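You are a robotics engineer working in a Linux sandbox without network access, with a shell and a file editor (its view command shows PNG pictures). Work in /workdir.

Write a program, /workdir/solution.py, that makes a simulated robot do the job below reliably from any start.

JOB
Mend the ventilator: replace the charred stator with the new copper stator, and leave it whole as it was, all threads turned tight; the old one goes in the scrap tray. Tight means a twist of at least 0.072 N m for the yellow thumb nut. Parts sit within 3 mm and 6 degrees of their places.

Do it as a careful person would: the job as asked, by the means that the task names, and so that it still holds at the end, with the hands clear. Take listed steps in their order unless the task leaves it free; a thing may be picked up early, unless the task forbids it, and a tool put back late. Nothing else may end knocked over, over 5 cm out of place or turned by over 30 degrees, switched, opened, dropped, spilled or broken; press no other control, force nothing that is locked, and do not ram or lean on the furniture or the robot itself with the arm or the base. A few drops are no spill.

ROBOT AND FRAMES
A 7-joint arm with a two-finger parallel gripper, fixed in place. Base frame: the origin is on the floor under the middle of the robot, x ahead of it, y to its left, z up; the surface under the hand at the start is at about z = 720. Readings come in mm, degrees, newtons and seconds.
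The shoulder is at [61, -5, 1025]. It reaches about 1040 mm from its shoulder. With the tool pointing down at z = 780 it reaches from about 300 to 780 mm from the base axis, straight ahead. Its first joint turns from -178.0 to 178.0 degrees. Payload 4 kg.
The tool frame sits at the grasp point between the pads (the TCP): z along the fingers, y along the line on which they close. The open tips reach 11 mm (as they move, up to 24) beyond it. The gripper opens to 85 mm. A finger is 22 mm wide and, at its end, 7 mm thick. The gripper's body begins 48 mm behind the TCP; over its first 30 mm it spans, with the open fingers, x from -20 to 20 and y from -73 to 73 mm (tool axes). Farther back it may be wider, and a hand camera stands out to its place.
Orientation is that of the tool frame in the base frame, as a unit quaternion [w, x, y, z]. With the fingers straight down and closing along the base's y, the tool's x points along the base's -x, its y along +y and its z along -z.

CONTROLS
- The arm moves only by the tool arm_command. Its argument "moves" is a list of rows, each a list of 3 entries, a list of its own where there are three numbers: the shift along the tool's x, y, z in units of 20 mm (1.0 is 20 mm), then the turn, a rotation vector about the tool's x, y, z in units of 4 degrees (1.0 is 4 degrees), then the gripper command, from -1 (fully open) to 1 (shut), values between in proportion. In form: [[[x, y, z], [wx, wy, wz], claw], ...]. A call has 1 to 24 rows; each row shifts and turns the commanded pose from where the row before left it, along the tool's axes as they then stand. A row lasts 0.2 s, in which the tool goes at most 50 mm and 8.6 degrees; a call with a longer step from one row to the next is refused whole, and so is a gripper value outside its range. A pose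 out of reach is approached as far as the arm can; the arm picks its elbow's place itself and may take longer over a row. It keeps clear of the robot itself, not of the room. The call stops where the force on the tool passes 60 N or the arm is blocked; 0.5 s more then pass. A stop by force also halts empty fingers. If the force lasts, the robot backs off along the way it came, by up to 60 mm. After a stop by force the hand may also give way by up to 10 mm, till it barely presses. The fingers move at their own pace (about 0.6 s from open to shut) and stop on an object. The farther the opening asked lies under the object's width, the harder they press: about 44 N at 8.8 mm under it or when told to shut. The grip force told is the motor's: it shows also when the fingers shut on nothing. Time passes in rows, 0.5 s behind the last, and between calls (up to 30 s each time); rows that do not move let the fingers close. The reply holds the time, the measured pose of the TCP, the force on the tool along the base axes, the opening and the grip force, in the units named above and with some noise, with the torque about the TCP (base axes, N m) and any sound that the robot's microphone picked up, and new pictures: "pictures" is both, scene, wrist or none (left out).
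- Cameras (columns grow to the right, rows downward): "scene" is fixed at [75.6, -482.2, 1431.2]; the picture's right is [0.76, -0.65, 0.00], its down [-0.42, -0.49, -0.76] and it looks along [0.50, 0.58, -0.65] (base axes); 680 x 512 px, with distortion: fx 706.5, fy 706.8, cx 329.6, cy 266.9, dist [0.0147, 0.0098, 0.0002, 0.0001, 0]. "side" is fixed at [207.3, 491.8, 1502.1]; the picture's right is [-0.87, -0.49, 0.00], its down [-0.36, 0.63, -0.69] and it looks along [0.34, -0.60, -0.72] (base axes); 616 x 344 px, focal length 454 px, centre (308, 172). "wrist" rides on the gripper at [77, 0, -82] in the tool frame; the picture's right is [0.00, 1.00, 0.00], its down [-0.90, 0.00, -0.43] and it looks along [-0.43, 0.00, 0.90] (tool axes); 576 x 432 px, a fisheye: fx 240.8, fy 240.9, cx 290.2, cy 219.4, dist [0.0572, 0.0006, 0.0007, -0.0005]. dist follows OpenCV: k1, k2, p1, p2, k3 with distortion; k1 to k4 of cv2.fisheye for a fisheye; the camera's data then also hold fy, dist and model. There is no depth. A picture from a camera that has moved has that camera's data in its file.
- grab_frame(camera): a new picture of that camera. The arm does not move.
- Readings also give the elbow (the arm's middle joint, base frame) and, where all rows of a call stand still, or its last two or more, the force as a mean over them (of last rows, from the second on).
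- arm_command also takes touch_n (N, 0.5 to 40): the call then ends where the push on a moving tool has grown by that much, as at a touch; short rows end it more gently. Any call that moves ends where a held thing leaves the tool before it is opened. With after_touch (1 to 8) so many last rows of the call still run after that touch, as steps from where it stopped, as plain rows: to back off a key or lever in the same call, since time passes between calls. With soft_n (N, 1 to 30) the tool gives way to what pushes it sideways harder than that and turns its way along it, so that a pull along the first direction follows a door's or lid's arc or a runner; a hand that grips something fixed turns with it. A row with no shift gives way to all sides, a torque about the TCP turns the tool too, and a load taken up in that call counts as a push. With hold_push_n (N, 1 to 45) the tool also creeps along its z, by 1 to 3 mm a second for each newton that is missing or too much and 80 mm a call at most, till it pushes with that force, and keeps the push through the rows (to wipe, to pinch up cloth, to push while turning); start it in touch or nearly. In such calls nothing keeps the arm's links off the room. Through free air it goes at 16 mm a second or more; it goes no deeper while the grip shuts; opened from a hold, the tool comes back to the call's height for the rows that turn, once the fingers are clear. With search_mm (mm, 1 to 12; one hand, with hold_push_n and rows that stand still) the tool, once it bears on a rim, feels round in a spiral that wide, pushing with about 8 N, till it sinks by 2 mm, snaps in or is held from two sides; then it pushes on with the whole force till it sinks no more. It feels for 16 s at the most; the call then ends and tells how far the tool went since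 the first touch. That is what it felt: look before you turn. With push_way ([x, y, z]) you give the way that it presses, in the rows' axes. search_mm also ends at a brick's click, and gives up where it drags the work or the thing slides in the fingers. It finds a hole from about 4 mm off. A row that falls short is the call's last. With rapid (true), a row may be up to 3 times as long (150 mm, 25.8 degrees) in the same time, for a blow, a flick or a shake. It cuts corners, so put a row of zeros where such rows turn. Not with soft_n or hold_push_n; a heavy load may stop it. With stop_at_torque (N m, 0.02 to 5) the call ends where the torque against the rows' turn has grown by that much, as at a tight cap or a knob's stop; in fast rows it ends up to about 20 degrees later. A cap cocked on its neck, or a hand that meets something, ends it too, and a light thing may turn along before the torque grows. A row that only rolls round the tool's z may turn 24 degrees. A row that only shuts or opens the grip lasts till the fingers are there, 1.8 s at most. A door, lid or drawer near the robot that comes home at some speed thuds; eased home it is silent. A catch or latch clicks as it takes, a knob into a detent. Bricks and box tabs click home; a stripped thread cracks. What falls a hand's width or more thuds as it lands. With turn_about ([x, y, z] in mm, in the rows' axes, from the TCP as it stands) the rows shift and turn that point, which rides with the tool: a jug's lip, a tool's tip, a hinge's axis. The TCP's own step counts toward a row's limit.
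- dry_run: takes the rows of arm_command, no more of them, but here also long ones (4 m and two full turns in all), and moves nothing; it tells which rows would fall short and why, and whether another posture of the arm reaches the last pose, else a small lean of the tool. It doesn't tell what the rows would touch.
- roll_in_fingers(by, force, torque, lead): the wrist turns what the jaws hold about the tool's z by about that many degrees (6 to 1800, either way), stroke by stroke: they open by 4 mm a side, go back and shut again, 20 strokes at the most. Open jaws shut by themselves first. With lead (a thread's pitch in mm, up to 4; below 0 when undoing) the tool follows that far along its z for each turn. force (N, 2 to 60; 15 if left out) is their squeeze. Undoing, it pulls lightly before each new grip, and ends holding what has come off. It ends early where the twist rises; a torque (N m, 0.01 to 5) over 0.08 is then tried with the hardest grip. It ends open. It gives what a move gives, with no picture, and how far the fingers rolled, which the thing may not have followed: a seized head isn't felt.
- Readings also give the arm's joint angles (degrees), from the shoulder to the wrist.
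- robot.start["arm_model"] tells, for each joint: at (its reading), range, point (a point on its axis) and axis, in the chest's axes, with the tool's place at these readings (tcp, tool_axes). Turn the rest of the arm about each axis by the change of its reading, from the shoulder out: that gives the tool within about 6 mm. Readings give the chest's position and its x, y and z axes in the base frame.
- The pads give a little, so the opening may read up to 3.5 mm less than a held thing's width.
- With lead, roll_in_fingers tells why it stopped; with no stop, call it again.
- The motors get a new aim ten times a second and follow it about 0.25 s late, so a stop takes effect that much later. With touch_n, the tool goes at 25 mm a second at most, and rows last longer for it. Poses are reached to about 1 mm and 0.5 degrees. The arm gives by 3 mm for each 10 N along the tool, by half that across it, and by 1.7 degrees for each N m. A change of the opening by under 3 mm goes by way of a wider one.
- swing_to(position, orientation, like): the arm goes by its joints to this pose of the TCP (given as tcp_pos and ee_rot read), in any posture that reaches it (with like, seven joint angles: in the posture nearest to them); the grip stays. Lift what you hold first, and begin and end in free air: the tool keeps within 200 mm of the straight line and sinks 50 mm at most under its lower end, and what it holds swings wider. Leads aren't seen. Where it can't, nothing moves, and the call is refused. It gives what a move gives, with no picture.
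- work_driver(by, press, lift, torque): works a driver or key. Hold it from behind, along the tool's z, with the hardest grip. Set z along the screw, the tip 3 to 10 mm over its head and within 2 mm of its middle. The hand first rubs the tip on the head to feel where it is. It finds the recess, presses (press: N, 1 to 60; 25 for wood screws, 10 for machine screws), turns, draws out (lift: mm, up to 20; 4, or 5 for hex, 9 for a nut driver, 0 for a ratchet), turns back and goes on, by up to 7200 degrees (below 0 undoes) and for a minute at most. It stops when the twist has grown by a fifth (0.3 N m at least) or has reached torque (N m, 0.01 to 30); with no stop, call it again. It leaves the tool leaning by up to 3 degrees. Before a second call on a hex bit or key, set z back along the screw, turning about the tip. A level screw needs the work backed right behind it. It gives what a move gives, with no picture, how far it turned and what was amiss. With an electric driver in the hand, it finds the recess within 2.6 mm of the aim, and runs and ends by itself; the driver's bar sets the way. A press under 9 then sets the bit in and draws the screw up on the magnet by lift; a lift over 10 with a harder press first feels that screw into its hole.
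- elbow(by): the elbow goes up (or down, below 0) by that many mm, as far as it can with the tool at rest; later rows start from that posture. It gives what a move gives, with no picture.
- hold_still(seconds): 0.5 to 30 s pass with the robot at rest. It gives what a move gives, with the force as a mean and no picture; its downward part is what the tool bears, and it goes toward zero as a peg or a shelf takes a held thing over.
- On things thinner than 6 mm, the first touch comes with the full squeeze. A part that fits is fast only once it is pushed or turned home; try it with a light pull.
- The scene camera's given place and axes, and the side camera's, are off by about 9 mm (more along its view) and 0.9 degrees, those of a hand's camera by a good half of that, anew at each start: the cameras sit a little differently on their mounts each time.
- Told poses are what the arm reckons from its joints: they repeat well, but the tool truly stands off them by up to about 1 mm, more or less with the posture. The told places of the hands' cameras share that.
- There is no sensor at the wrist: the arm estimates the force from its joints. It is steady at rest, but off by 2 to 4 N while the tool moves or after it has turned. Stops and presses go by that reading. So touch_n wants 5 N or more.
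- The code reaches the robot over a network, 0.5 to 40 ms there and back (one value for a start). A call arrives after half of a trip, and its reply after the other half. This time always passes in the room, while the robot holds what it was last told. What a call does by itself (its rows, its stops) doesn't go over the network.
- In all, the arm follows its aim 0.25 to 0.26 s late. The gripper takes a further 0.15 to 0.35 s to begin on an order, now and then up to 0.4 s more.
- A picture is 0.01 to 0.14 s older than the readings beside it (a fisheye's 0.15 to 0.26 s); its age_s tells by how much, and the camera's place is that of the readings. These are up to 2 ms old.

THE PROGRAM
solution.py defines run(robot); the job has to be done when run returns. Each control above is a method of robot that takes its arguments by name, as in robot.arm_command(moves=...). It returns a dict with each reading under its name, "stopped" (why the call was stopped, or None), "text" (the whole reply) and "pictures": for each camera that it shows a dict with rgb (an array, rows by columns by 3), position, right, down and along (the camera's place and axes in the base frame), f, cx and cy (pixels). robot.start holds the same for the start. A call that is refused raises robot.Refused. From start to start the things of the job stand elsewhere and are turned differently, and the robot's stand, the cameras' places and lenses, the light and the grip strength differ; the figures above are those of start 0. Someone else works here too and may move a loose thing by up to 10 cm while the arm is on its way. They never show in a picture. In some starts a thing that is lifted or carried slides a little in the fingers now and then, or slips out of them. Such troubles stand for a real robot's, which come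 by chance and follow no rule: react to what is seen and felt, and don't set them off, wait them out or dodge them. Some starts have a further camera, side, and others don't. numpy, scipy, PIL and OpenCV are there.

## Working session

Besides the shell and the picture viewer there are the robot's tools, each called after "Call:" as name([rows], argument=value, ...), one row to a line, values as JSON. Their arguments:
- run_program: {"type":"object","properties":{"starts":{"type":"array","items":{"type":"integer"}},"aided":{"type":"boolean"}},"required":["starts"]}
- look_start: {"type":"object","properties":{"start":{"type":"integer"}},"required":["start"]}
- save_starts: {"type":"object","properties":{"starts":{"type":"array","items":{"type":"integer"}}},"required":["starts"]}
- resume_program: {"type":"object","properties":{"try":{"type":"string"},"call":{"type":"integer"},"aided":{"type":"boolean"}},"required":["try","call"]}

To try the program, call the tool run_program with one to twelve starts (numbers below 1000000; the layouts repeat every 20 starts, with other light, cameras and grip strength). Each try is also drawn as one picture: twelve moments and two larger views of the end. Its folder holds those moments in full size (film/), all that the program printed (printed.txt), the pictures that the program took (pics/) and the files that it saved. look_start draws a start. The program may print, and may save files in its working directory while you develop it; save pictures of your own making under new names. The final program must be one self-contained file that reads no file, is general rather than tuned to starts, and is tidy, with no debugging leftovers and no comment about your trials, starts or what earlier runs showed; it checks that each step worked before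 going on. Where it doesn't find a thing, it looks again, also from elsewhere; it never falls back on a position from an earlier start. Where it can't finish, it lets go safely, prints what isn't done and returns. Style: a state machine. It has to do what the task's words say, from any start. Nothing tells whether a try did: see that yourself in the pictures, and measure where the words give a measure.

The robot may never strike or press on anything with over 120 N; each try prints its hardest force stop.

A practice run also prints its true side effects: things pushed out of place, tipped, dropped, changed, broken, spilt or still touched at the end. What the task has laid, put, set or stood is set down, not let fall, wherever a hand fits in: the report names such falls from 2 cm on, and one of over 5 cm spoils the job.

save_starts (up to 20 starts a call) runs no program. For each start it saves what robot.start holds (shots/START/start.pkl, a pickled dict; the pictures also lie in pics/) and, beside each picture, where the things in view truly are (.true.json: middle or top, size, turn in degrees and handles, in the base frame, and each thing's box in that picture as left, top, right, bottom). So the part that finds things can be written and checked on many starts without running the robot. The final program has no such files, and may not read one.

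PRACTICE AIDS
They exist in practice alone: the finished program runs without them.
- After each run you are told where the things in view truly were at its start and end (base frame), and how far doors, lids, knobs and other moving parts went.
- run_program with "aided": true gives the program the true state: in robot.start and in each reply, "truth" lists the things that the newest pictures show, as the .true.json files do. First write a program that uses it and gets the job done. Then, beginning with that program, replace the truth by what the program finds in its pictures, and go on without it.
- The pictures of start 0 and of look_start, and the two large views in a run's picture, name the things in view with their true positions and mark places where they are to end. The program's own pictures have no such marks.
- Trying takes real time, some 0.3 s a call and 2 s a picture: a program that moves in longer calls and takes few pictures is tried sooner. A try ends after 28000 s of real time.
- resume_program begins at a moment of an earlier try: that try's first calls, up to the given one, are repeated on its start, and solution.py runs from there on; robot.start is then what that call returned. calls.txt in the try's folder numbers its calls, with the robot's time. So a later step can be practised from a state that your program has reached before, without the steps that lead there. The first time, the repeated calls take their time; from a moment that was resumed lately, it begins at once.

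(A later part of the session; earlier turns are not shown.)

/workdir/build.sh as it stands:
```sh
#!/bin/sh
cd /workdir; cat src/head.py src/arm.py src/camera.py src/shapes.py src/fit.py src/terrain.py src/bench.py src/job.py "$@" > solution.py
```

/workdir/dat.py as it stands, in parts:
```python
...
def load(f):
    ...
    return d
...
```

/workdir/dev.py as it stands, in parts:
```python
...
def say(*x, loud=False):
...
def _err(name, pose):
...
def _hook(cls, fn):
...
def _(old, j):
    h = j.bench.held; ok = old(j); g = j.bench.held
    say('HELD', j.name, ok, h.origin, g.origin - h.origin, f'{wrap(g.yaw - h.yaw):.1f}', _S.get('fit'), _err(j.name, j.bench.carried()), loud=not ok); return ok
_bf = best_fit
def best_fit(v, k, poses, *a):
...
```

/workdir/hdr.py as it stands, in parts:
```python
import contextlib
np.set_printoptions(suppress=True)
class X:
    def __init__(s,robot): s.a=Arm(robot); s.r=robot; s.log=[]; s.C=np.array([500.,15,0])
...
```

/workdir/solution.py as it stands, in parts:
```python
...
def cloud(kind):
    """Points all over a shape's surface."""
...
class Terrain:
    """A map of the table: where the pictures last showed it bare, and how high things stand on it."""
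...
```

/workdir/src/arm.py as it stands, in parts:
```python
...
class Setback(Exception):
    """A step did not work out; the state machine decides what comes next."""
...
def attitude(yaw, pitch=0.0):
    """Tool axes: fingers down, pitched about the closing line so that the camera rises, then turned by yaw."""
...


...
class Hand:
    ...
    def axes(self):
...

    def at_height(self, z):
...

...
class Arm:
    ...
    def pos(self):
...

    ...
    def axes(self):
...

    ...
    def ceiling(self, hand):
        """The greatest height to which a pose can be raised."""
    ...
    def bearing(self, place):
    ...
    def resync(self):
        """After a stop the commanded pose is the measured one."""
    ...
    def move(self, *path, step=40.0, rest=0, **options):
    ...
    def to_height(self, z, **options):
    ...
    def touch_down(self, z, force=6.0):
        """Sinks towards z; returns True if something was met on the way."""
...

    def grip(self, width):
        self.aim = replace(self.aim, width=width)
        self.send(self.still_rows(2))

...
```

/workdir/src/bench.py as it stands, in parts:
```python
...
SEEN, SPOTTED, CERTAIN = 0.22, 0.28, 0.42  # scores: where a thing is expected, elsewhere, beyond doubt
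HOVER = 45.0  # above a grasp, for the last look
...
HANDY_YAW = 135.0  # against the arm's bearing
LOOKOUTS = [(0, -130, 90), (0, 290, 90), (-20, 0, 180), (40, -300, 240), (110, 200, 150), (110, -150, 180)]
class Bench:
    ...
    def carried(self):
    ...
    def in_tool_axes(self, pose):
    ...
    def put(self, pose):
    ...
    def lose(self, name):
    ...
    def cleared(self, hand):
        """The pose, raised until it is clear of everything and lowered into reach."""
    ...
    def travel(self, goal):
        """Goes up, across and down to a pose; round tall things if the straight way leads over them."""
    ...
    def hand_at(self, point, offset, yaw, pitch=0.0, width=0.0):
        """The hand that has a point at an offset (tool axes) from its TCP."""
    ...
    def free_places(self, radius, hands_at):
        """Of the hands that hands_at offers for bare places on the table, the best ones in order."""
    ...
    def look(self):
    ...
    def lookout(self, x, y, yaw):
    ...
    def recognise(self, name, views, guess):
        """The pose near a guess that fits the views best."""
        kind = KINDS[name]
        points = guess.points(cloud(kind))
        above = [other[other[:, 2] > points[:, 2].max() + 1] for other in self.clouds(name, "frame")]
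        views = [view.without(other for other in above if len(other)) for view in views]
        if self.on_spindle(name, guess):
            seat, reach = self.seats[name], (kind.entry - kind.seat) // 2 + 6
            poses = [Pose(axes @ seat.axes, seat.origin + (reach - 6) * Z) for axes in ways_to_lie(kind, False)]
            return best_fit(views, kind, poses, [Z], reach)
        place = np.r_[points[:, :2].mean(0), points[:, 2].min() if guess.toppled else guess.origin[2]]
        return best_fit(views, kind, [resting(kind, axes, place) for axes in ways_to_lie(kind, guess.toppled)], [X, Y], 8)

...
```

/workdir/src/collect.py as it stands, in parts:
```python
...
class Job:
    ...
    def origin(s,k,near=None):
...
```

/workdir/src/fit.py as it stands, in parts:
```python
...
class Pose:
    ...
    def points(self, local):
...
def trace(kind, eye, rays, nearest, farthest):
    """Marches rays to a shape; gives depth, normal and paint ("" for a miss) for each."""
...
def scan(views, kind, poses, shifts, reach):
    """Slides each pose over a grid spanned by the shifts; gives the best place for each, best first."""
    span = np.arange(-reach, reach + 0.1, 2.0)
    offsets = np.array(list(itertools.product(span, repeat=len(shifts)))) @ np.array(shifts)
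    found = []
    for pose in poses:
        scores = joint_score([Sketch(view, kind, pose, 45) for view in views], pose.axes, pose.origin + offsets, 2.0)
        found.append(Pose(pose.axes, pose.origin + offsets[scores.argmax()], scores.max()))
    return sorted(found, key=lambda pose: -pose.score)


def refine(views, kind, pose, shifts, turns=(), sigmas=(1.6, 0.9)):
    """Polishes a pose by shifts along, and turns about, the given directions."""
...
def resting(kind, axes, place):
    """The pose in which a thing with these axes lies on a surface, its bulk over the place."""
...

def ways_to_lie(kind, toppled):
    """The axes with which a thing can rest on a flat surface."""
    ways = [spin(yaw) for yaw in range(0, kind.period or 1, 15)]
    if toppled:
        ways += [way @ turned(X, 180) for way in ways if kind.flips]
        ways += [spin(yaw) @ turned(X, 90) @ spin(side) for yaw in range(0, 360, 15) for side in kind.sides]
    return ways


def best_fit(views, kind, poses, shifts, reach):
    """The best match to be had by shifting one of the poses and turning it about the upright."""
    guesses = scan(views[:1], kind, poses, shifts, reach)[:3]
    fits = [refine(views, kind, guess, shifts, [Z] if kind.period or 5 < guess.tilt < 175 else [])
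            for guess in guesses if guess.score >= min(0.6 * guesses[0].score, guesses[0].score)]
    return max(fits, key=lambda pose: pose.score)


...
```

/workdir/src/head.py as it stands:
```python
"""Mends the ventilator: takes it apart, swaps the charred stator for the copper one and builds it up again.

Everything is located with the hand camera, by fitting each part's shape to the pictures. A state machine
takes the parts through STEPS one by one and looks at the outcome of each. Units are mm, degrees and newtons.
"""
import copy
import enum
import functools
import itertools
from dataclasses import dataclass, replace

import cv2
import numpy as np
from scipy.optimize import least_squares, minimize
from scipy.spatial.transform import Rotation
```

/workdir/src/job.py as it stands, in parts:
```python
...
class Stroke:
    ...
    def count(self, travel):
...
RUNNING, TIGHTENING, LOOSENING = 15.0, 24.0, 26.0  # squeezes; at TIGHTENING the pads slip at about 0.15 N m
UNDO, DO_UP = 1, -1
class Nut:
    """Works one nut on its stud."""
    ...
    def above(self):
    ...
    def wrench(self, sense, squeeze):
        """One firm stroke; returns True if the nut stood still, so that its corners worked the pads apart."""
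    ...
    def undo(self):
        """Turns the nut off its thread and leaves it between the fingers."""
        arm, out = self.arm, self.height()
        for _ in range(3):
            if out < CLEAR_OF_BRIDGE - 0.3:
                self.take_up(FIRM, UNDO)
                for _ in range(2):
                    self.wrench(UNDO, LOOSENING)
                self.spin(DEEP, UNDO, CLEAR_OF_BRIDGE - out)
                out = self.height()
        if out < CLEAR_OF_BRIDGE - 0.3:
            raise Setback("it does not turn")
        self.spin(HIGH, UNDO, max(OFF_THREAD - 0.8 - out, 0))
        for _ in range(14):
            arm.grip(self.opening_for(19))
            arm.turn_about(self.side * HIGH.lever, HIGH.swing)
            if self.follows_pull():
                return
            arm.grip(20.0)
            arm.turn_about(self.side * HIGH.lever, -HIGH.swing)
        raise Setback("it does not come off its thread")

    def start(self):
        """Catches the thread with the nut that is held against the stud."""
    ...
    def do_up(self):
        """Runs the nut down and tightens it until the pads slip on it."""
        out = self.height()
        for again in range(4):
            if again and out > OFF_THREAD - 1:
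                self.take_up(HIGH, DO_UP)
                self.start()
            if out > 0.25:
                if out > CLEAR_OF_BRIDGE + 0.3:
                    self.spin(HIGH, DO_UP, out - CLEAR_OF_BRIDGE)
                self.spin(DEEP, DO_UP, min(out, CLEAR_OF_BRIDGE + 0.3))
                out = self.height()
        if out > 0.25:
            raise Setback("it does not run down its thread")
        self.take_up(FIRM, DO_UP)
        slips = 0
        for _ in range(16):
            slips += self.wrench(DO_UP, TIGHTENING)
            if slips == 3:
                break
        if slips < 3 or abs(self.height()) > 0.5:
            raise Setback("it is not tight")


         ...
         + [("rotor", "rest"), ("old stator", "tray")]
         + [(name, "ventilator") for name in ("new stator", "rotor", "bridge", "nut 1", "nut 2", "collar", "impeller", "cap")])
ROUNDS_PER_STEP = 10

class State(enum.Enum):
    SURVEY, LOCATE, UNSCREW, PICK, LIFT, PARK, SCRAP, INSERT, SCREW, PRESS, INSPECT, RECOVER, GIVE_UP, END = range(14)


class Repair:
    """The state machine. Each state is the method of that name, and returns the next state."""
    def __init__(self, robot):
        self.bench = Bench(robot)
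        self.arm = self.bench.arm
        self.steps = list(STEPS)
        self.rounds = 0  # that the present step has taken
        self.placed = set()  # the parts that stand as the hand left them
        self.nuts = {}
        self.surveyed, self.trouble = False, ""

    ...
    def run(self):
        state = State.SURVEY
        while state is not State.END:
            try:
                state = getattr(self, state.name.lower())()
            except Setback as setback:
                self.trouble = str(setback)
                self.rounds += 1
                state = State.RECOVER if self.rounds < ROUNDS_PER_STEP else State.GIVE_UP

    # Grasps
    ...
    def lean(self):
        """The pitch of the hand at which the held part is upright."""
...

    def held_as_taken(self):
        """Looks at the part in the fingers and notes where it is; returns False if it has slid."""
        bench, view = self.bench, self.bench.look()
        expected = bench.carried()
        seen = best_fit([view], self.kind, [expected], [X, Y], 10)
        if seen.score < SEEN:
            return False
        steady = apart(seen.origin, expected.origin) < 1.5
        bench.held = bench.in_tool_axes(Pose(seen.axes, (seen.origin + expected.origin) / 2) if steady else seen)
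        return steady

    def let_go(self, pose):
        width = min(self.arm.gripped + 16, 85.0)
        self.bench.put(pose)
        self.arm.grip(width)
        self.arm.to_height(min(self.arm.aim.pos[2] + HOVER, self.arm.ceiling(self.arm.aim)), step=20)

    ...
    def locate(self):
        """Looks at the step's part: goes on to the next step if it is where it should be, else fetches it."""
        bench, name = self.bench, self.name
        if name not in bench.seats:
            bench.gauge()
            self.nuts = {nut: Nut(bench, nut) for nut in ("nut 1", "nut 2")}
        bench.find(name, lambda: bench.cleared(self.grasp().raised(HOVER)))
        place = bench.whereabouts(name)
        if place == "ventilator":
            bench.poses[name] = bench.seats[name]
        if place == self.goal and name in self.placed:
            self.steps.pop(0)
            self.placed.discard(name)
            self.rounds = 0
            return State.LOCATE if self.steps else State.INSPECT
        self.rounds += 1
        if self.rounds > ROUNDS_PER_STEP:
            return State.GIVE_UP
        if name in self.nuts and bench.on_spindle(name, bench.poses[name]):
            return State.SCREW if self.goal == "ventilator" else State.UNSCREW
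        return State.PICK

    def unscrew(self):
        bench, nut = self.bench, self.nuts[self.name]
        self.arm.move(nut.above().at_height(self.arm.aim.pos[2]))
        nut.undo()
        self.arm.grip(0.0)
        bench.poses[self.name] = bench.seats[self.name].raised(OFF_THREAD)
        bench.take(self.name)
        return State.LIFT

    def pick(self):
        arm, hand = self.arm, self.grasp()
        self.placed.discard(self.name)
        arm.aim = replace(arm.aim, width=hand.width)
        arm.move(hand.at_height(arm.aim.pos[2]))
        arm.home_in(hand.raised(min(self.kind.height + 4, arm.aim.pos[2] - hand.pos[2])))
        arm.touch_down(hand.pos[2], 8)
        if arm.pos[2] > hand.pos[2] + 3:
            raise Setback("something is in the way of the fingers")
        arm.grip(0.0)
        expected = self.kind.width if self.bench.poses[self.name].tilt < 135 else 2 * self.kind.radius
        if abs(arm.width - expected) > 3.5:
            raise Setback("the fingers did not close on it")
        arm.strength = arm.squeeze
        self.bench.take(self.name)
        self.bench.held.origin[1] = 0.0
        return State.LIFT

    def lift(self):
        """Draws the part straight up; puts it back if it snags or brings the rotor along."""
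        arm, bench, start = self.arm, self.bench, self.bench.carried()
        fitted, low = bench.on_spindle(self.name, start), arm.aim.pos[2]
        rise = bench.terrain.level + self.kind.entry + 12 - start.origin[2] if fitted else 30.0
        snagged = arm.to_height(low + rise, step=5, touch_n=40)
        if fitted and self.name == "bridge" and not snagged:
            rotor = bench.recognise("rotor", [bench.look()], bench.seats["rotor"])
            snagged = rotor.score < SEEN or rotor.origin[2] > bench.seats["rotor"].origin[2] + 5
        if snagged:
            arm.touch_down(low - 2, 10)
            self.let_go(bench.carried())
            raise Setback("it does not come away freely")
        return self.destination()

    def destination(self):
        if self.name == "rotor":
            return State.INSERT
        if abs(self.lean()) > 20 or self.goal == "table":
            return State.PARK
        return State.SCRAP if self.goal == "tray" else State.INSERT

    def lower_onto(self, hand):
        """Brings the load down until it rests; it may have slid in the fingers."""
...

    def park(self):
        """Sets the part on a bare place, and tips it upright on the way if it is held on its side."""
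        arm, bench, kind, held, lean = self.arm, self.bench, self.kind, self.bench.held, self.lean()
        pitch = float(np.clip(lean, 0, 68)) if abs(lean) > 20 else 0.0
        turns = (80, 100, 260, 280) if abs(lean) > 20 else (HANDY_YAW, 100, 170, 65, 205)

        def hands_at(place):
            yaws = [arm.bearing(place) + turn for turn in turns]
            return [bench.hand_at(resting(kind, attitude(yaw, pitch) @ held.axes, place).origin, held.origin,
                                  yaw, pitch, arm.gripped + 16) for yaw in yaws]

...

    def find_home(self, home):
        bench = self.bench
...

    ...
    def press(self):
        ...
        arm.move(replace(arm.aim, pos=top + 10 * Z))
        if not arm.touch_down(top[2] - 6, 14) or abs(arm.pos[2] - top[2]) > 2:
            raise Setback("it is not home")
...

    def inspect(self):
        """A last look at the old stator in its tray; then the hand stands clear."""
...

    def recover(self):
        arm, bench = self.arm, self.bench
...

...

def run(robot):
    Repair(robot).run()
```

View /workdir/v/a.png

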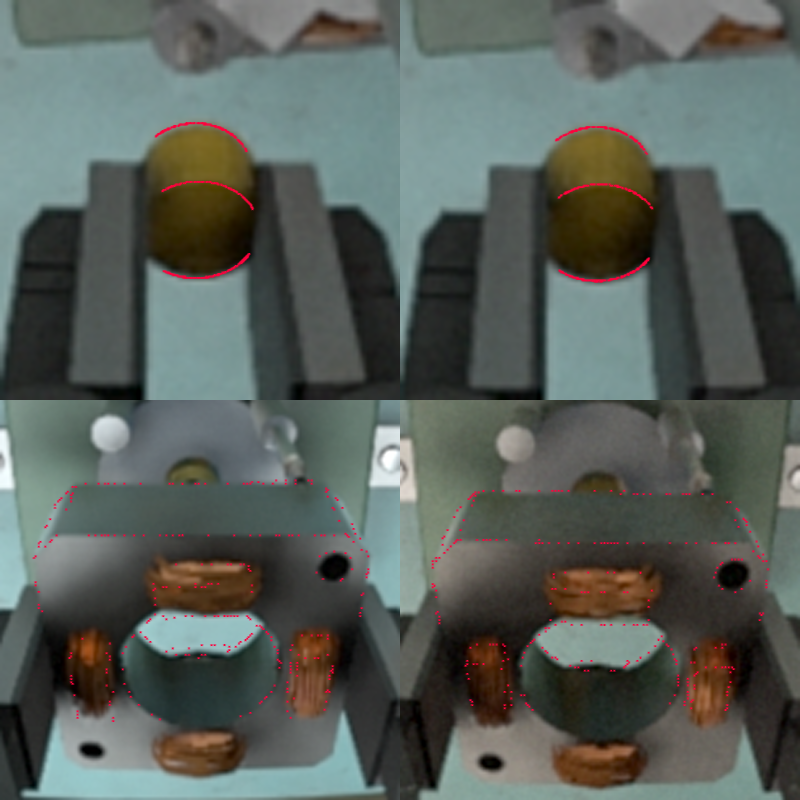

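```bash
cd /workdir && cat > ed.py <<'E'
def sub(f,*pairs):
    s=open(f).read()
    for a,b in zip(pairs[::2],pairs[1::2]):
        assert s.count(a)==1,(s.count(a),a)
        s=s.replace(a,b)
    open(f,'w').write(s)
def block(f,start,end,new):
    s=open(f).read(); a=s.index(start); b=s.index(end,a+1) if end else len(s)
    open(f,'w').write(s[:a]+new+s[b:])
E
python3 - <<'E'
from ed import *
sub('src/head.py','import copy\n','import contextlib\nimport copy\n')
sub('src/fit.py','gives the best place for each, best first.','gives the two best places for each, best first.',
'''        found.append(Pose(pose.axes, pose.origin + offsets[scores.argmax()], scores.max()))
''','''        for _ in range(2):
            found.append(Pose(pose.axes, pose.origin + offsets[scores.argmax()], scores.max()))
            scores[np.linalg.norm(offsets - offsets[scores.argmax()], axis=1) < 5] = -1
''','shifts, reach)[:3]','shifts, reach)[:4]')
sub('src/arm.py','''    def grip(self, width):''','''    def draw_up(self, z):
        """Rises to z. A load that sticks gets a steady pull; returns False if it stays stuck."""
        for _ in range(3):
            if not self.to_height(z, step=5, touch_n=12):
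                return True
            stuck_at = self.pos[2]
            for lead in (6, 8, 10, 11, 12, 12, 12, 13, 13, 13):
                self.to_height(stuck_at + lead, rest=4)
                if self.pos[2] > stuck_at + lead - 3:
                    break
            else:
                return False
        return False

    def grip(self, width):''')
block('src/job.py','    def held_as_taken','    def let_go','''    def held_as_taken(self):
        """Looks at the part in the fingers and notes where it is; returns False if it has slid."""
        bench, kind, views = self.bench, self.kind, [self.bench.look()]
        expected = bench.carried()
        seen = max(refine(views, kind, expected, [X, Y], [Z] if kind.period else []),
                   best_fit(views, kind, [expected], [X, Y], 10), key=lambda pose: pose.score)
        if seen.score < 0.75 * SEEN:
            return False
        steady = abs((seen.origin - expected.origin) @ self.arm.axes[:, 0]) < 1.2 + kind.grip / 80
        bench.held = bench.in_tool_axes(Pose(seen.axes, (seen.origin + expected.origin) / 2) if steady else seen)
        return steady

''')
sub('src/job.py','snagged = arm.to_height(low + rise, step=5, touch_n=40)','snagged = not arm.draw_up(low + rise)',
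'touch_down(top[2] - 6, 14)','touch_down(top[2] - 15, 14)',
'''            self.placed.discard(name)
            self.rounds = 0
            return State.LOCATE if self.steps else State.INSPECT''','''            self.rounds = 0
            return State.LOCATE if self.steps else State.WITHDRAW''',
'''        self.arm.move(nut.above().at_height(self.arm.aim.pos[2]))
''','''        self.placed.discard(self.name)
        self.arm.move(nut.above().at_height(self.arm.aim.pos[2]))
''','PRESS, INSPECT, RECOVER','PRESS, WITHDRAW, RECOVER','ROUNDS_PER_STEP = 10','ROUNDS_PER_STEP = 16',
'''"collar", "impeller", "cap")])''','''"collar", "impeller", "cap")]
         + [("old stator", "tray")])''',
'''        slips = 0
        for _ in range(16):
            slips += self.wrench(DO_UP, TIGHTENING)
            if slips == 3:
                break
        if slips < 3 or abs''','''        slips = []
        while sum(slips[-4:]) < 3 and len(slips) < 18:
            slips.append(self.wrench(DO_UP, TIGHTENING))
        if sum(slips[-4:]) < 3 or abs''')
block('src/job.py','    def park(self):','    def find_home','''    def set_down(self, pitch):
        """Brings the load to rest on a bare place; gives the pose that it has there."""
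        arm, bench, kind, held = self.arm, self.bench, self.kind, self.bench.held
        turns = (80, 100, 260, 280) if pitch or abs(self.lean()) > 20 else (HANDY_YAW, 100, 170, 65, 205)

        def hands_at(place):
            yaws = [arm.bearing(place) + turn for turn in turns]
            return [bench.hand_at(resting(kind, attitude(yaw, pitch) @ held.axes, place).origin, held.origin,
                                  yaw, pitch, arm.gripped + 16) for yaw in yaws]

        self.lower_onto(bench.free_places(kind.radius, hands_at)[0])
        pose = bench.carried()
        return resting(kind, pose.axes, np.r_[bulk(kind, pose)[:2], bench.terrain.level])

    def park(self):
        """Sets the part on the table, tipping it towards upright if it is held on its side."""
        pose = self.set_down(min(self.lean(), MOST_PITCH) if self.lean() > 20 else 0.0)
        if self.name == "rotor":  # it cannot stand there, but the touch has told how deep it is held
            self.bench.held = self.bench.in_tool_axes(pose)
            return State.INSERT
        settled = max(ways_to_lie(self.kind, True), key=lambda axes: np.trace(axes.T @ pose.axes))
        self.let_go(resting(self.kind, settled, np.r_[bulk(self.kind, pose)[:2], self.bench.terrain.level]))
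        self.placed.add(self.name)
        return State.LOCATE

''')
block('src/job.py','    def inspect(self):','    def recover','''    def withdraw(self):
        with contextlib.suppress(Setback):
            self.bench.travel(self.bench.cleared(self.bench.lookout(*LOOKOUTS[2])))
        print("The ventilator is mended, and the charred stator is in the scrap tray.")
        return State.END

''')
block('src/job.py','    def recover(self):','def run(robot)','''    def back_off(self):
        arm = self.arm
        arm.gripped = 0.0
        arm.grip(min(max(arm.width, arm.aim.width) + 10, 85.0))
        arm.to_height(min(arm.aim.pos[2] + HOVER, arm.ceiling(arm.aim)))

    def recover(self):
        """After a setback: a part still in the hand is set down to be taken anew; one that fell is looked for."""
        bench = self.bench
        if self.arm.carries:
            return State.INSERT if self.name == "rotor" else State.PARK
        if bench.load:
            bench.put(bench.carried())
            bench.lose(self.name)
        self.back_off()
        return State.LOCATE if self.surveyed else State.SURVEY

    def give_up(self):
        """Lays down what the hand holds, stands clear and tells what is left to do."""
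        with contextlib.suppress(Setback):
            if self.arm.carries:
                self.let_go(self.set_down(MOST_PITCH if self.name == "rotor" and self.lean() < 20 else 0.0))
        with contextlib.suppress(Setback):
            if self.arm.carries:
                self.arm.touch_down(self.bench.terrain.level)
            self.back_off()
        print(f"Not done ({self.trouble}): " + ", ".join(f"{name} to the {goal}" for name, goal in self.steps))
        return State.END


''')
sub('src/job.py','ROUNDS_PER_STEP = 16\n','ROUNDS_PER_STEP = 16\nMOST_PITCH = 68.0  # with more, the wrist would meet the table\n',
'''        if self.rounds > ROUNDS_PER_STEP:
            return State.GIVE_UP
''','''        if self.rounds > ROUNDS_PER_STEP:
            raise Setback("it does not stay in its place")
''','''        self.rounds += 1
        return State.PARK
''','''        raise Setback("it does not go in")
''','''            return State.INSERT if self.name == "rotor" else State.PARK
''','''            return State.PARK
''')
sub('src/fit.py','def ways_to_lie(kind','''def bulk(kind, pose):
    return pose.points(cloud(kind).mean(0))


def ways_to_lie(kind''')
sub('src/bench.py','place = np.r_[points[:, :2].mean(0), points','place = np.r_[bulk(kind, guess)[:2], points')
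block('dev.py','def run(robot):',None,'''def _flat(d): return {n: (p.axes, p.origin.copy()) for n, p in d.items()}
@_hook(Repair, 'locate')
def _(old, j):
    b = j.bench; T = b.terrain
    pickle.dump(dict(mount=b.mount, poses=_flat(b.poses), seats=_flat(b.seats), lost=_flat(b.lost), grid=T.grid[100, 100], misses=T.misses.clip(0, 9).astype('u1'), bare=T.ever_bare, steps=j.steps, placed=j.placed,
                     tops={n: v.seated_top for n, v in j.nuts.items()}, strength=j.arm.strength, yaw=j.arm.aim.yaw, width=j.arm.aim.width), open(f"snap{j.arm.reply['time_s']:06.1f}.pk", 'wb'))
    return old(j)
def restore(robot, f):
    robot.start.setdefault('arm_model', pickle.load(open('/workdir/shots/0/start.pkl', 'rb'))['arm_model'])
    d = pickle.load(open(f, 'rb')); j = _S['job'] = Repair(robot); b = j.bench
    b.mount = d['mount']; b.poses, b.seats, b.lost = ({n: Pose(*p) for n, p in d[k].items()} for k in ('poses', 'seats', 'lost'))
    b.terrain = Terrain(d['grid']); b.terrain.misses = d['misses'].astype(int); b.terrain.ever_bare = d['bare']
    j.steps, j.placed, j.surveyed = d['steps'], d['placed'], True
    j.arm.strength, j.arm.aim.yaw, j.arm.aim.width = d['strength'], d['yaw'], d['width']; j.arm.resync()
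    for n, top in d['tops'].items():
        j.nuts[n] = Nut(b, n)
        if top: j.nuts[n].top = j.nuts[n].seated_top = top
    b.survey = lambda: None
    return j
def guarded(f):
    try: f()
    except Exception: say(traceback.format_exc()[-700:], loud=True)
def run(robot):
    _S['job'] = Repair(robot); guarded(_S['job'].run)
''')
sub('dev.py',"_err(j.name, j.bench.carried()), loud=not ok)","_err(j.name, j.bench.carried()), loud=not ok)")
E
./build.sh dev.py; cp solution.py /tmp/s.py; (cd /tmp; python3 s.py)
```

```text
(no output)
```

Call:
run_program(starts=[1,2,3,4,7,8,10,12,13,15,17,18], aided=true)

```text
start 1: the program ran to its end; ended at 1092 s after 528 calls; force stops 0; side effects: none; picture: runs/026_start1/film.png
truly, at the start (base frame, mm): copper stator middle [534.0, 306.0, 739.0], turned -83.0 degrees; small rotor middle [450.0, 65.0, 799.0], turned -90.0 degrees; bearing bridge middle [450.0, 65.0, 801.0], turned -90.0 degrees; brown oil collar middle [450.0, 65.0, 818.0], turned -90.0 degrees; blue impeller middle [450.0, 54.0, 835.0], turned -90.0 degrees; yellow thumb nut middle [427.0, 88.0, 799.0], turned -90.0 degrees; white nose cap middle [450.0, 65.0, 857.0], turned -90.0 degrees; charred stator middle [450.0, 65.0, 777.0], turned -90.0 degrees; scrap top [582.0, 93.0, 724.0], turned 93.0 degrees; scrap tray middle [582.0, 93.0, 734.0], turned 93.0 degrees; rotor rest middle [570.0, 195.0, 731.0], turned -90.0 degrees; ventilator leaflet middle [764.0, 65.0, 853.0], turned -90.0 degrees
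truly, at the end (base frame, mm): copper stator middle [450.0, 65.0, 777.0], turned -90.0 degrees; small rotor middle [450.0, 65.0, 799.0], turned -80.0 degrees; bearing bridge middle [450.0, 65.0, 801.0], turned -91.0 degrees; brown oil collar middle [450.0, 65.0, 818.0], turned -96.0 degrees; blue impeller middle [450.0, 55.0, 835.0], turned -90.0 degrees; yellow thumb nut middle [473.0, 42.0, 799.0], turned 14.0 degrees; yellow thumb nut middle [427.0, 88.0, 799.0], turned -124.0 degrees; white nose cap middle [450.0, 65.0, 857.0], turned -96.0 degrees; charred stator middle [584.0, 96.0, 743.0], turned -132.0 degrees; scrap top [582.0, 93.0, 724.0], turned 93.0 degrees; scrap tray middle [582.0, 93.0, 734.0], turned 93.0 degrees; rotor rest middle [569.0, 195.0, 731.0], turned -90.0 degrees; ventilator leaflet middle [764.0, 65.0, 853.0], turned -90.0 degrees
The ventilator is mended, and the charred stator is in the scrap tray.

start 2: the program ran to its end; ended at 1141 s after 573 calls; force stops 0; side effects: none; picture: runs/026_start2/film.png
truly, at the start (base frame, mm): copper stator middle [669.0, 268.0, 739.0], turned 4.0 degrees; small rotor middle [500.0, 15.0, 799.0], turned -90.0 degrees; bearing bridge middle [500.0, 15.0, 801.0], turned -90.0 degrees; brown oil collar middle [500.0, 15.0, 818.0], turned -90.0 degrees; blue impeller middle [500.0, 4.0, 835.0], turned -90.0 degrees; yellow thumb nut middle [523.0, -8.0, 799.0], turned -90.0 degrees; yellow thumb nut middle [477.0, 38.0, 799.0], turned -90.0 degrees; white nose cap middle [500.0, 15.0, 857.0], turned -90.0 degrees; charred stator middle [500.0, 15.0, 777.0], turned -90.0 degrees; scrap top [640.0, -215.0, 724.0], turned -90.0 degrees
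truly, at the end (base frame, mm): copper stator middle [500.0, 15.0, 777.0], turned 90.0 degrees; small rotor middle [500.0, 15.0, 799.0], turned -90.0 degrees; bearing bridge middle [500.0, 15.0, 801.0], turned -91.0 degrees; brown oil collar middle [500.0, 15.0, 818.0], turned -83.0 degrees; blue impeller middle [500.0, 4.0, 835.0], turned -90.0 degrees; yellow thumb nut middle [523.0, -8.0, 799.0], turned -66.0 degrees; yellow thumb nut middle [477.0, 38.0, 799.0], turned 19.0 degrees; white nose cap middle [500.0, 15.0, 857.0], turned -85.0 degrees; charred stator middle [641.0, -214.0, 743.0], turned -136.0 degrees; scrap top [640.0, -215.0, 724.0], turned -90.0 degrees; rotor rest middle [620.0, 145.0, 731.0], turned -90.0 degrees; ventilator leaflet middle [814.0, 15.0, 853.0], turned -90.0 degrees; scrap tray middle [640.0, -215.0, 734.0], turned -90.0 degrees
The ventilator is mended, and the charred stator is in the scrap tray.

start 3: the program ran to its end; ended at 1197 s after 595 calls; force stops 0; side effects: none; picture: runs/026_start3/film.png
truly, at the start (base frame, mm): copper stator middle [568.0, 369.0, 739.0], turned 47.0 degrees; small rotor middle [500.0, 115.0, 799.0], turned -90.0 degrees; bearing bridge middle [500.0, 115.0, 801.0], turned -90.0 degrees; brown oil collar middle [500.0, 115.0, 818.0], turned -90.0 degrees; blue impeller middle [500.0, 104.0, 835.0], turned -90.0 degrees; yellow thumb nut middle [523.0, 92.0, 799.0], turned -90.0 degrees; yellow thumb nut middle [477.0, 138.0, 799.0], turned -90.0 degrees; white nose cap middle [500.0, 115.0, 857.0], turned -90.0 degrees; charred stator middle [500.0, 115.0, 777.0], turned -90.0 degrees; scrap top [640.0, -115.0, 724.0], turned -90.0 degrees; rotor rest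 middle [620.0, 245.0, 731.0], turned -90.0 degrees; ventilator leaflet middle [814.0, 115.0, 853.0], turned -90.0 degrees; scrap tray middle [640.0, -115.0, 734.0], turned -90.0 degrees
truly, at the end (base frame, mm): copper stator middle [500.0, 115.0, 777.0], turned 90.0 degrees; small rotor middle [500.0, 115.0, 799.0], turned -94.0 degrees; bearing bridge middle [500.0, 115.0, 801.0], turned -90.0 degrees; brown oil collar middle [500.0, 115.0, 818.0], turned -96.0 degrees; blue impeller middle [500.0, 105.0, 835.0], turned -90.0 degrees; yellow thumb nut middle [523.0, 92.0, 799.0], turned -70.0 degrees; yellow thumb nut middle [477.0, 138.0, 799.0], turned -61.0 degrees; white nose cap middle [500.0, 115.0, 857.0], turned -96.0 degrees; charred stator middle [641.0, -114.0, 743.0], turned -135.0 degrees; scrap top [640.0, -115.0, 724.0], turned -90.0 degrees; rotor rest middle [620.0, 245.0, 731.0], turned -90.0 degrees; ventilator leaflet middle [814.0, 115.0, 853.0], turned -90.0 degrees; scrap tray middle [640.0, -115.0, 734.0], turned -90.0 degrees
t=93 SETBACK PARK [('impeller', 'table')] it slipped out of the fingers at [ -49.2 -211.5   65.9]
t=109 SPOT impeller 0.60 [ -42.1 -173.4    0. ] yaw -6 tilt 0 ERR [-0.1 -0.2 -0.6] 0.4 cpu 1.7
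t=529 SETBACK LIFT [('bridge', 'table')] it slipped out of the fingers at [ -0.    0.1 173.4]
t=545 SPOT bridge 0.55 [ 0.   0.  70.1] yaw 134 tilt 0 ERR [0.3 0.2 1.4] -0.0 cpu 0.9
t=707 HELD bridge False [-1.1  0.  39.9] [ 6.3 -0.5  0. ] 0.7 0.34 [ 5.8 -1.9  0. ] ERR [ 1.3 -0.1  1.4] -0.9
t=707 SETBACK INSERT [('bridge', 'ventilator')] it does not go in at [  0.8   0.3 172.9]
The ventilator is mended, and the charred stator is in the scrap tray.

start 4: the program ran to its end; ended at 1139 s after 551 calls; force stops 0; side effects: none; picture: runs/026_start4/film.png
truly, at the start (base frame, mm): copper stator middle [559.0, 292.0, 739.0], turned 173.0 degrees; small rotor middle [450.0, 65.0, 799.0], turned -90.0 degrees; bearing bridge middle [450.0, 65.0, 801.0], turned -90.0 degrees; brown oil collar middle [450.0, 65.0, 818.0], turned -90.0 degrees; blue impeller middle [450.0, 54.0, 835.0], turned -90.0 degrees; yellow thumb nut middle [473.0, 42.0, 799.0], turned -90.0 degrees; yellow thumb nut middle [427.0, 88.0, 799.0], turned -90.0 degrees; white nose cap middle [450.0, 65.0, 857.0], turned -90.0 degrees; charred stator middle [450.0, 65.0, 777.0], turned -90.0 degrees; scrap top [590.0, -165.0, 724.0], turned -90.0 degrees; rotor rest middle [570.0, 195.0, 731.0], turned -90.0 degrees
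truly, at the end (base frame, mm): copper stator middle [451.0, 65.0, 777.0], turned 90.0 degrees; small rotor middle [450.0, 65.0, 799.0], turned -75.0 degrees; bearing bridge middle [450.0, 65.0, 801.0], turned -90.0 degrees; brown oil collar middle [450.0, 65.0, 818.0], turned -97.0 degrees; blue impeller middle [450.0, 54.0, 835.0], turned -89.0 degrees; yellow thumb nut middle [473.0, 42.0, 799.0], turned -73.0 degrees; yellow thumb nut middle [427.0, 88.0, 799.0], turned -113.0 degrees; white nose cap middle [450.0, 65.0, 857.0], turned -96.0 degrees; charred stator middle [592.0, -165.0, 743.0], turned -135.0 degrees; scrap top [590.0, -165.0, 724.0], turned -90.0 degrees; rotor rest middle [570.0, 194.0, 731.0], turned -90.0 degrees; ventilator leaflet middle [764.0, 65.0, 853.0], turned -90.0 degrees; scrap tray middle [590.0, -165.0, 734.0], turned -90.0 degrees
t=1046 SEE impeller free 0.18 [ 385.3 -138.6  719.7] yaw 50.7 tilt 0 d [-15.6   7.7   0. ] ERR [30.5 34.1 -0.3] 59.7 cpu 0.7
t=1062 SPOT impeller 0.59 [ -95.  -238.3    0. ] yaw 111 tilt 0 ERR [ 0.2 -0.7 -0.3] 0.2 cpu 1.8
The ventilator is mended, and the charred stator is in the scrap tray.

start 7: the program ran to its end; ended at 1090 s after 534 calls; force stops 0; side effects: none; picture: runs/026_start7/film.png
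truly, at the start (base frame, mm): copper stator middle [610.0, 260.0, 739.0], turned -132.0 degrees; small rotor middle [450.0, 15.0, 799.0], turned -90.0 degrees; bearing bridge middle [450.0, 15.0, 801.0], turned -90.0 degrees; brown oil collar middle [450.0, 15.0, 818.0], turned -90.0 degrees; blue impeller middle [450.0, 4.0, 835.0], turned -90.0 degrees; yellow thumb nut middle [473.0, -8.0, 799.0], turned -90.0 degrees; yellow thumb nut middle [427.0, 38.0, 799.0], turned -90.0 degrees; white nose cap middle [450.0, 15.0, 857.0], turned -90.0 degrees; charred stator middle [450.0, 15.0, 777.0], turned -90.0 degrees; scrap top [590.0, -215.0, 724.0], turned -90.0 degrees; rotor rest middle [570.0, 145.0, 731.0], turned -90.0 degrees
truly, at the end (base frame, mm): copper stator middle [450.0, 15.0, 777.0], turned 91.0 degrees; small rotor middle [450.0, 15.0, 799.0], turned -89.0 degrees; bearing bridge middle [450.0, 15.0, 801.0], turned -90.0 degrees; brown oil collar middle [450.0, 15.0, 818.0], turned -85.0 degrees; blue impeller middle [450.0, 5.0, 835.0], turned -90.0 degrees; yellow thumb nut middle [473.0, -8.0, 799.0], turned -127.0 degrees; yellow thumb nut middle [427.0, 38.0, 799.0], turned -67.0 degrees; white nose cap middle [450.0, 15.0, 857.0], turned -83.0 degrees; charred stator middle [591.0, -214.0, 743.0], turned -135.0 degrees; scrap top [590.0, -215.0, 724.0], turned -90.0 degrees; rotor rest middle [569.0, 145.0, 731.0], turned -90.0 degrees; ventilator leaflet middle [764.0, 15.0, 853.0], turned -90.0 degrees; scrap tray middle [590.0, -215.0, 734.0], turned -90.0 degrees
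The ventilator is mended, and the charred stator is in the scrap tray.

start 8: the program ran to its end; ended at 1133 s after 554 calls; force stops 0; side effects: none; picture: runs/026_start8/film.png
truly, at the start (base frame, mm): copper stator middle [586.0, 323.0, 739.0], turned 121.0 degrees; small rotor middle [450.0, 65.0, 799.0], turned -90.0 degrees; bearing bridge middle [450.0, 65.0, 801.0], turned -90.0 degrees; brown oil collar middle [450.0, 65.0, 818.0], turned -90.0 degrees; blue impeller middle [450.0, 54.0, 835.0], turned -90.0 degrees; yellow thumb nut middle [473.0, 42.0, 799.0], turned -90.0 degrees; yellow thumb nut middle [427.0, 88.0, 799.0], turned -90.0 degrees; white nose cap middle [450.0, 65.0, 857.0], turned -90.0 degrees; charred stator middle [450.0, 65.0, 777.0], turned -90.0 degrees; scrap top [590.0, -165.0, 724.0], turned -90.0 degrees; scrap tray middle [590.0, -165.0, 734.0], turned -90.0 degrees
truly, at the end (base frame, mm): copper stator middle [451.0, 65.0, 777.0], turned 90.0 degrees; small rotor middle [450.0, 65.0, 799.0], turned -74.0 degrees; bearing bridge middle [450.0, 65.0, 801.0], turned -90.0 degrees; brown oil collar middle [450.0, 65.0, 818.0], turned -98.0 degrees; blue impeller middle [450.0, 55.0, 835.0], turned -91.0 degrees; yellow thumb nut middle [473.0, 42.0, 799.0], turned -81.0 degrees; yellow thumb nut middle [427.0, 88.0, 799.0], turned -77.0 degrees; white nose cap middle [450.0, 65.0, 857.0], turned -95.0 degrees; charred stator middle [591.0, -165.0, 743.0], turned -135.0 degrees; scrap top [590.0, -165.0, 724.0], turned -90.0 degrees; rotor rest middle [570.0, 195.0, 731.0], turned -90.0 degrees; ventilator leaflet middle [763.0, 57.0, 853.0], turned -90.0 degrees; scrap tray middle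 [590.0, -165.0, 734.0], turned -90.0 degrees
t=620 SEE bridge free 0.02 [408.9 297.  719.8] yaw 89.9 tilt 0 d [-2.2 -7.7  0. ] ERR [-90.1  14.   -0.2] -65.1 cpu 0.5
t=635 SPOT bridge 0.63 [ 48.9 218.    0. ] yaw 155 tilt 0 ERR [-0.   0.5 -0.2] 0.4 cpu 2.4
The ventilator is mended, and the charred stator is in the scrap tray.

start 10: the program ran to its end; ended at 1134 s after 577 calls; force stops 0; side effects: none; picture: runs/026_start10/film.png
truly, at the start (base frame, mm): copper stator middle [542.0, 319.0, 739.0], turned 148.0 degrees; small rotor middle [550.0, 115.0, 799.0], turned -90.0 degrees; bearing bridge middle [550.0, 115.0, 801.0], turned -90.0 degrees; brown oil collar middle [550.0, 115.0, 818.0], turned -90.0 degrees; blue impeller middle [550.0, 104.0, 835.0], turned -90.0 degrees; yellow thumb nut middle [573.0, 92.0, 799.0], turned -90.0 degrees; yellow thumb nut middle [527.0, 138.0, 799.0], turned -90.0 degrees; white nose cap middle [550.0, 115.0, 857.0], turned -90.0 degrees; charred stator middle [550.0, 115.0, 777.0], turned -90.0 degrees; scrap top [690.0, -115.0, 724.0], turned -90.0 degrees
truly, at the end (base frame, mm): copper stator middle [550.0, 115.0, 777.0], turned 90.0 degrees; small rotor middle [550.0, 115.0, 799.0], turned -89.0 degrees; bearing bridge middle [550.0, 115.0, 801.0], turned -90.0 degrees; brown oil collar middle [550.0, 116.0, 818.0], turned -89.0 degrees; blue impeller middle [550.0, 105.0, 835.0], turned -90.0 degrees; yellow thumb nut middle [573.0, 92.0, 799.0], turned -122.0 degrees; yellow thumb nut middle [527.0, 138.0, 799.0], turned -138.0 degrees; white nose cap middle [550.0, 115.0, 857.0], turned -95.0 degrees; charred stator middle [690.0, -115.0, 743.0], turned -136.0 degrees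; scrap top [690.0, -115.0, 724.0], turned -90.0 degrees; rotor rest middle [669.0, 245.0, 731.0], turned -90.0 degrees; ventilator leaflet middle [864.0, 115.0, 853.0], turned -90.0 degrees; scrap tray middle [690.0, -115.0, 734.0], turned -90.0 degrees
t=594 SEE bridge free 0.06 [441.  310.9 719.8] yaw 31.1 tilt 0 d [0.3 6.8 0. ] ERR [-57.   -2.1  -0.7] 58.1 cpu 0.6
t=609 SPOT bridge 0.60 [-51.4 197.2   0. ] yaw 153 tilt 0 ERR [ 0.3 -0.2 -0.7] 0.5 cpu 2.2
The ventilator is mended, and the charred stator is in the scrap tray.

start 12: the program ran to its end; ended at 1208 s after 595 calls; force stops 0; side effects: none; picture: runs/026_start12/film.png
truly, at the start (base frame, mm): copper stator middle [615.0, 188.0, 739.0], turned -12.0 degrees; small rotor middle [550.0, -85.0, 799.0], turned -90.0 degrees; bearing bridge middle [550.0, -85.0, 801.0], turned -90.0 degrees; brown oil collar middle [550.0, -85.0, 818.0], turned -90.0 degrees; blue impeller middle [550.0, -96.0, 835.0], turned -90.0 degrees; yellow thumb nut middle [573.0, -108.0, 799.0], turned -90.0 degrees; yellow thumb nut middle [527.0, -62.0, 799.0], turned -90.0 degrees; white nose cap middle [550.0, -85.0, 857.0], turned -90.0 degrees; charred stator middle [550.0, -85.0, 777.0], turned -90.0 degrees; scrap top [690.0, -315.0, 724.0], turned -90.0 degrees; scrap tray middle [690.0, -315.0, 734.0], turned -90.0 degrees
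truly, at the end (base frame, mm): copper stator middle [551.0, -86.0, 777.0], turned 90.0 degrees; small rotor middle [550.0, -86.0, 799.0], turned -87.0 degrees; bearing bridge middle [550.0, -86.0, 801.0], turned -90.0 degrees; brown oil collar middle [550.0, -85.0, 818.0], turned -69.0 degrees; blue impeller middle [550.0, -96.0, 835.0], turned -90.0 degrees; yellow thumb nut middle [573.0, -108.0, 799.0], turned -78.0 degrees; yellow thumb nut middle [527.0, -62.0, 799.0], turned -73.0 degrees; white nose cap middle [550.0, -86.0, 857.0], turned -83.0 degrees; charred stator middle [691.0, -315.0, 743.0], turned -45.0 degrees; scrap top [690.0, -315.0, 724.0], turned -90.0 degrees; rotor rest middle [670.0, 44.0, 731.0], turned -90.0 degrees; ventilator leaflet middle [835.0, 24.0, 853.0], turned -97.0 degrees; scrap tray middle [690.0, -315.0, 734.0], turned -90.0 degrees
t=1104 SEE impeller free 0.11 [476.6 116.2 719.4] yaw 81.4 tilt 0 d [-14.3  12.    0. ] ERR [ 18.9 -81.5  -0.6] 15.4 cpu 0.7
t=1119 SPOT impeller 0.57 [-91.5 282.8   0. ] yaw 65 tilt 0 ERR [ 1.3 -0.1 -0.6] -0.6 cpu 1.7
The ventilator is mended, and the charred stator is in the scrap tray.

start 13: the program ran to its end; ended at 1148 s after 560 calls; force stops 0; side effects: none; picture: runs/026_start13/film.png
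truly, at the start (base frame, mm): copper stator middle [608.0, -81.0, 739.0], turned -122.0 degrees; small rotor middle [600.0, 65.0, 799.0], turned -90.0 degrees; bearing bridge middle [600.0, 65.0, 801.0], turned -90.0 degrees; blue impeller middle [600.0, 54.0, 835.0], turned -90.0 degrees; white nose cap middle [600.0, 65.0, 857.0], turned -90.0 degrees; charred stator middle [600.0, 65.0, 777.0], turned -90.0 degrees; scrap top [740.0, -165.0, 724.0], turned -90.0 degrees; rotor rest middle [720.0, 195.0, 731.0], turned -90.0 degrees
truly, at the end (base frame, mm): copper stator middle [600.0, 65.0, 777.0], turned -89.0 degrees; small rotor middle [600.0, 65.0, 799.0], turned -90.0 degrees; bearing bridge middle [600.0, 65.0, 801.0], turned -90.0 degrees; blue impeller middle [600.0, 54.0, 835.0], turned -90.0 degrees; yellow thumb nut middle [623.0, 42.0, 799.0], turned -38.0 degrees; white nose cap middle [600.0, 65.0, 857.0], turned -84.0 degrees; charred stator middle [742.0, -164.0, 743.0], turned -135.0 degrees; scrap top [740.0, -165.0, 724.0], turned -90.0 degrees; rotor rest middle [719.0, 194.0, 731.0], turned -90.0 degrees; ventilator leaflet middle [880.0, 161.0, 853.0], turned -95.0 degrees; scrap tray middle [740.0, -165.0, 734.0], turned -90.0 degrees
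t=70 SETBACK LIFT [('cap', 'table')] it slipped out of the fingers at [ -0.4   0.4 170.9]
t=87 SPOT cap 0.63 [  0.    0.  125.6] yaw 30 tilt 0 ERR [ 0.2 -0.3 -0.9] 0.0 cpu 0.7
The ventilator is mended, and the charred stator is in the scrap tray.

start 15: the program ran to its end; ended at 1258 s after 639 calls; force stops 0; side effects: none; picture: runs/026_start15/film.png
truly, at the start (base frame, mm): copper stator middle [403.0, 122.0, 739.0], turned -92.0 degrees; small rotor middle [450.0, -85.0, 799.0], turned -90.0 degrees; bearing bridge middle [450.0, -85.0, 801.0], turned -90.0 degrees; brown oil collar middle [450.0, -85.0, 818.0], turned -90.0 degrees; blue impeller middle [450.0, -96.0, 835.0], turned -90.0 degrees; yellow thumb nut middle [473.0, -108.0, 799.0], turned -90.0 degrees; yellow thumb nut middle [427.0, -62.0, 799.0], turned -90.0 degrees; white nose cap middle [450.0, -85.0, 857.0], turned -90.0 degrees; charred stator middle [450.0, -85.0, 777.0], turned -90.0 degrees; scrap top [590.0, -315.0, 724.0], turned -90.0 degrees
truly, at the end (base frame, mm): copper stator middle [450.0, -85.0, 777.0], turned -89.0 degrees; small rotor middle [450.0, -85.0, 799.0], turned -81.0 degrees; bearing bridge middle [450.0, -85.0, 801.0], turned -91.0 degrees; brown oil collar middle [450.0, -85.0, 818.0], turned -94.0 degrees; blue impeller middle [450.0, -96.0, 835.0], turned -90.0 degrees; yellow thumb nut middle [473.0, -108.0, 799.0], turned 11.0 degrees; yellow thumb nut middle [427.0, -62.0, 799.0], turned -8.0 degrees; white nose cap middle [450.0, -85.0, 857.0], turned -71.0 degrees; charred stator middle [592.0, -315.0, 743.0], turned -45.0 degrees; scrap top [590.0, -315.0, 724.0], turned -90.0 degrees; rotor rest middle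 [570.0, 45.0, 731.0], turned -90.0 degrees; ventilator leaflet middle [725.0, -3.0, 853.0], turned -86.0 degrees; scrap tray middle [590.0, -315.0, 734.0], turned -90.0 degrees
The ventilator is mended, and the charred stator is in the scrap tray.

start 17: the program ran to its end; ended at 1161 s after 564 calls; force stops 0; side effects: none; picture: runs/026_start17/film.png
truly, at the start (base frame, mm): copper stator middle [575.0, 312.0, 739.0], turned -119.0 degrees; small rotor middle [550.0, 65.0, 799.0], turned -90.0 degrees; bearing bridge middle [550.0, 65.0, 801.0], turned -90.0 degrees; brown oil collar middle [550.0, 65.0, 818.0], turned -90.0 degrees; blue impeller middle [550.0, 54.0, 835.0], turned -90.0 degrees; yellow thumb nut middle [527.0, 88.0, 799.0], turned -90.0 degrees; white nose cap middle [550.0, 65.0, 857.0], turned -90.0 degrees; charred stator middle [550.0, 65.0, 777.0], turned -90.0 degrees; scrap top [690.0, -165.0, 724.0], turned -90.0 degrees
truly, at the end (base frame, mm): copper stator middle [550.0, 65.0, 777.0], turned -91.0 degrees; small rotor middle [550.0, 65.0, 799.0], turned -90.0 degrees; bearing bridge middle [550.0, 65.0, 801.0], turned -90.0 degrees; blue impeller middle [550.0, 55.0, 835.0], turned -90.0 degrees; yellow thumb nut middle [573.0, 42.0, 799.0], turned -61.0 degrees; yellow thumb nut middle [527.0, 88.0, 799.0], turned -59.0 degrees; white nose cap middle [550.0, 65.0, 857.0], turned -97.0 degrees; charred stator middle [691.0, -166.0, 743.0], turned -135.0 degrees; scrap top [690.0, -165.0, 724.0], turned -90.0 degrees; rotor rest middle [669.0, 195.0, 731.0], turned -90.0 degrees; ventilator leaflet middle [864.0, 65.0, 853.0], turned -90.0 degrees; scrap tray middle [690.0, -165.0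, 734.0], turned -90.0 degrees
t=564 HELD new stator False [ 0.4  0.  31.9] [ 3.8 -0.8  0. ] -2.5 0.19 [3.8 0.8 0. ] ERR [3.6 2.1 6.2] 2.3
t=564 SETBACK INSERT [('new stator', 'ventilator')] it does not go in at [ -0.9   0.2 116.6]
t=588 HELD new stator False [ 0.1  0.  32.2] [ 2.8 -1.  -0. ] 0.2 0.22 [2.8 1.  0. ] ERR [2.4 1.6 3.8] -0.6
t=588 SETBACK INSERT [('new stator', 'ventilator')] it does not go in at [ -0.6   0.7 118. ]
t=612 HELD new stator False [-0.4  0.  32.3] [ 2.1 -0.4 -0. ] -0.5 0.21 [2.1 0.4 0. ] ERR [1.7 1.3 3.8] 0.4
t=612 SETBACK INSERT [('new stator', 'ventilator')] it does not go in at [ -0.   -0.2 117.6]
The ventilator is mended, and the charred stator is in the scrap tray.

start 18: the program ran to its end; ended at 164 s after 100 calls; force stops 0; side effects: none; picture: runs/026_start18/film.png
truly, at the start (base frame, mm): copper stator middle [459.0, 144.0, 739.0], turned -110.0 degrees; small rotor middle [500.0, -35.0, 799.0], turned -90.0 degrees; bearing bridge middle [500.0, -35.0, 801.0], turned -90.0 degrees; blue impeller middle [500.0, -46.0, 835.0], turned -90.0 degrees; yellow thumb nut middle [477.0, -12.0, 799.0], turned -90.0 degrees; white nose cap middle [500.0, -35.0, 857.0], turned -90.0 degrees; charred stator middle [500.0, -35.0, 777.0], turned -90.0 degrees; scrap top [640.0, -265.0, 724.0], turned -90.0 degrees; scrap tray middle [640.0, -265.0, 734.0], turned -90.0 degrees
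truly, at the end (base frame, mm): copper stator middle [459.0, 144.0, 739.0], turned -110.0 degrees; small rotor middle [500.0, -35.0, 799.0], turned -90.0 degrees; bearing bridge middle [500.0, -35.0, 801.0], turned -90.0 degrees; blue impeller middle [500.0, -46.0, 835.0], turned -88.0 degrees; yellow thumb nut middle [523.0, -58.0, 799.0], turned -90.0 degrees; yellow thumb nut middle [477.0, -12.0, 799.0], turned -90.0 degrees; white nose cap middle [521.0, -185.0, 730.0], turned -112.0 degrees; charred stator middle [500.0, -35.0, 777.0], turned -90.0 degrees; scrap top [640.0, -265.0, 724.0], turned -90.0 degrees; rotor rest middle [620.0, 95.0, 731.0], turned -90.0 degrees; ventilator leaflet middle [794.0, 49.0, 853.0], turned -91.0 degrees; scrap tray middle [640.0, -265.0, 734.0], turned -90.0 degrees
t=81 SETBACK PICK [('impeller', 'table')] the fingers did not close on it at [  0.3  -0.7 142.5]
t=92 SETBACK PICK [('impeller', 'table')] the fingers did not close on it at [  0.6  -0.5 143.1]
t=103 SETBACK PICK [('impeller', 'table')] the fingers did not close on it at [  0.5  -0.4 143.1]
t=114 SETBACK PICK [('impeller', 'table')] the fingers did not close on it at [  0.9  -0.7 143.2]
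t=125 SETBACK PICK [('impeller', 'table')] the fingers did not close on it at [  0.4  -0.5 142.9]
t=136 SETBACK PICK [('impeller', 'table')] the fingers did not close on it at [  0.3  -0.1 142.5]
t=151 SETBACK PICK [('impeller', 'table')] the fingers did not close on it at [  0.5  -0.3 142.6]
t=162 SETBACK PICK [('impeller', 'table')] the fingers did not close on it at [  0.2  -0.6 142.6]
Not done (the fingers did not close on it): impeller to the table, collar to the table, nut 1 to the table, nut 2 to the table, bridge to the table, rotor to the rest, old stator to the tray, new stator to the ventilator, rotor to the ventilator, bridge to the ventilator, nut 1 to the ventilator, nut 2 to the ventilator, collar to the ventilator, impeller to the ventilator, cap to the ventilator, old stator to the tray
```

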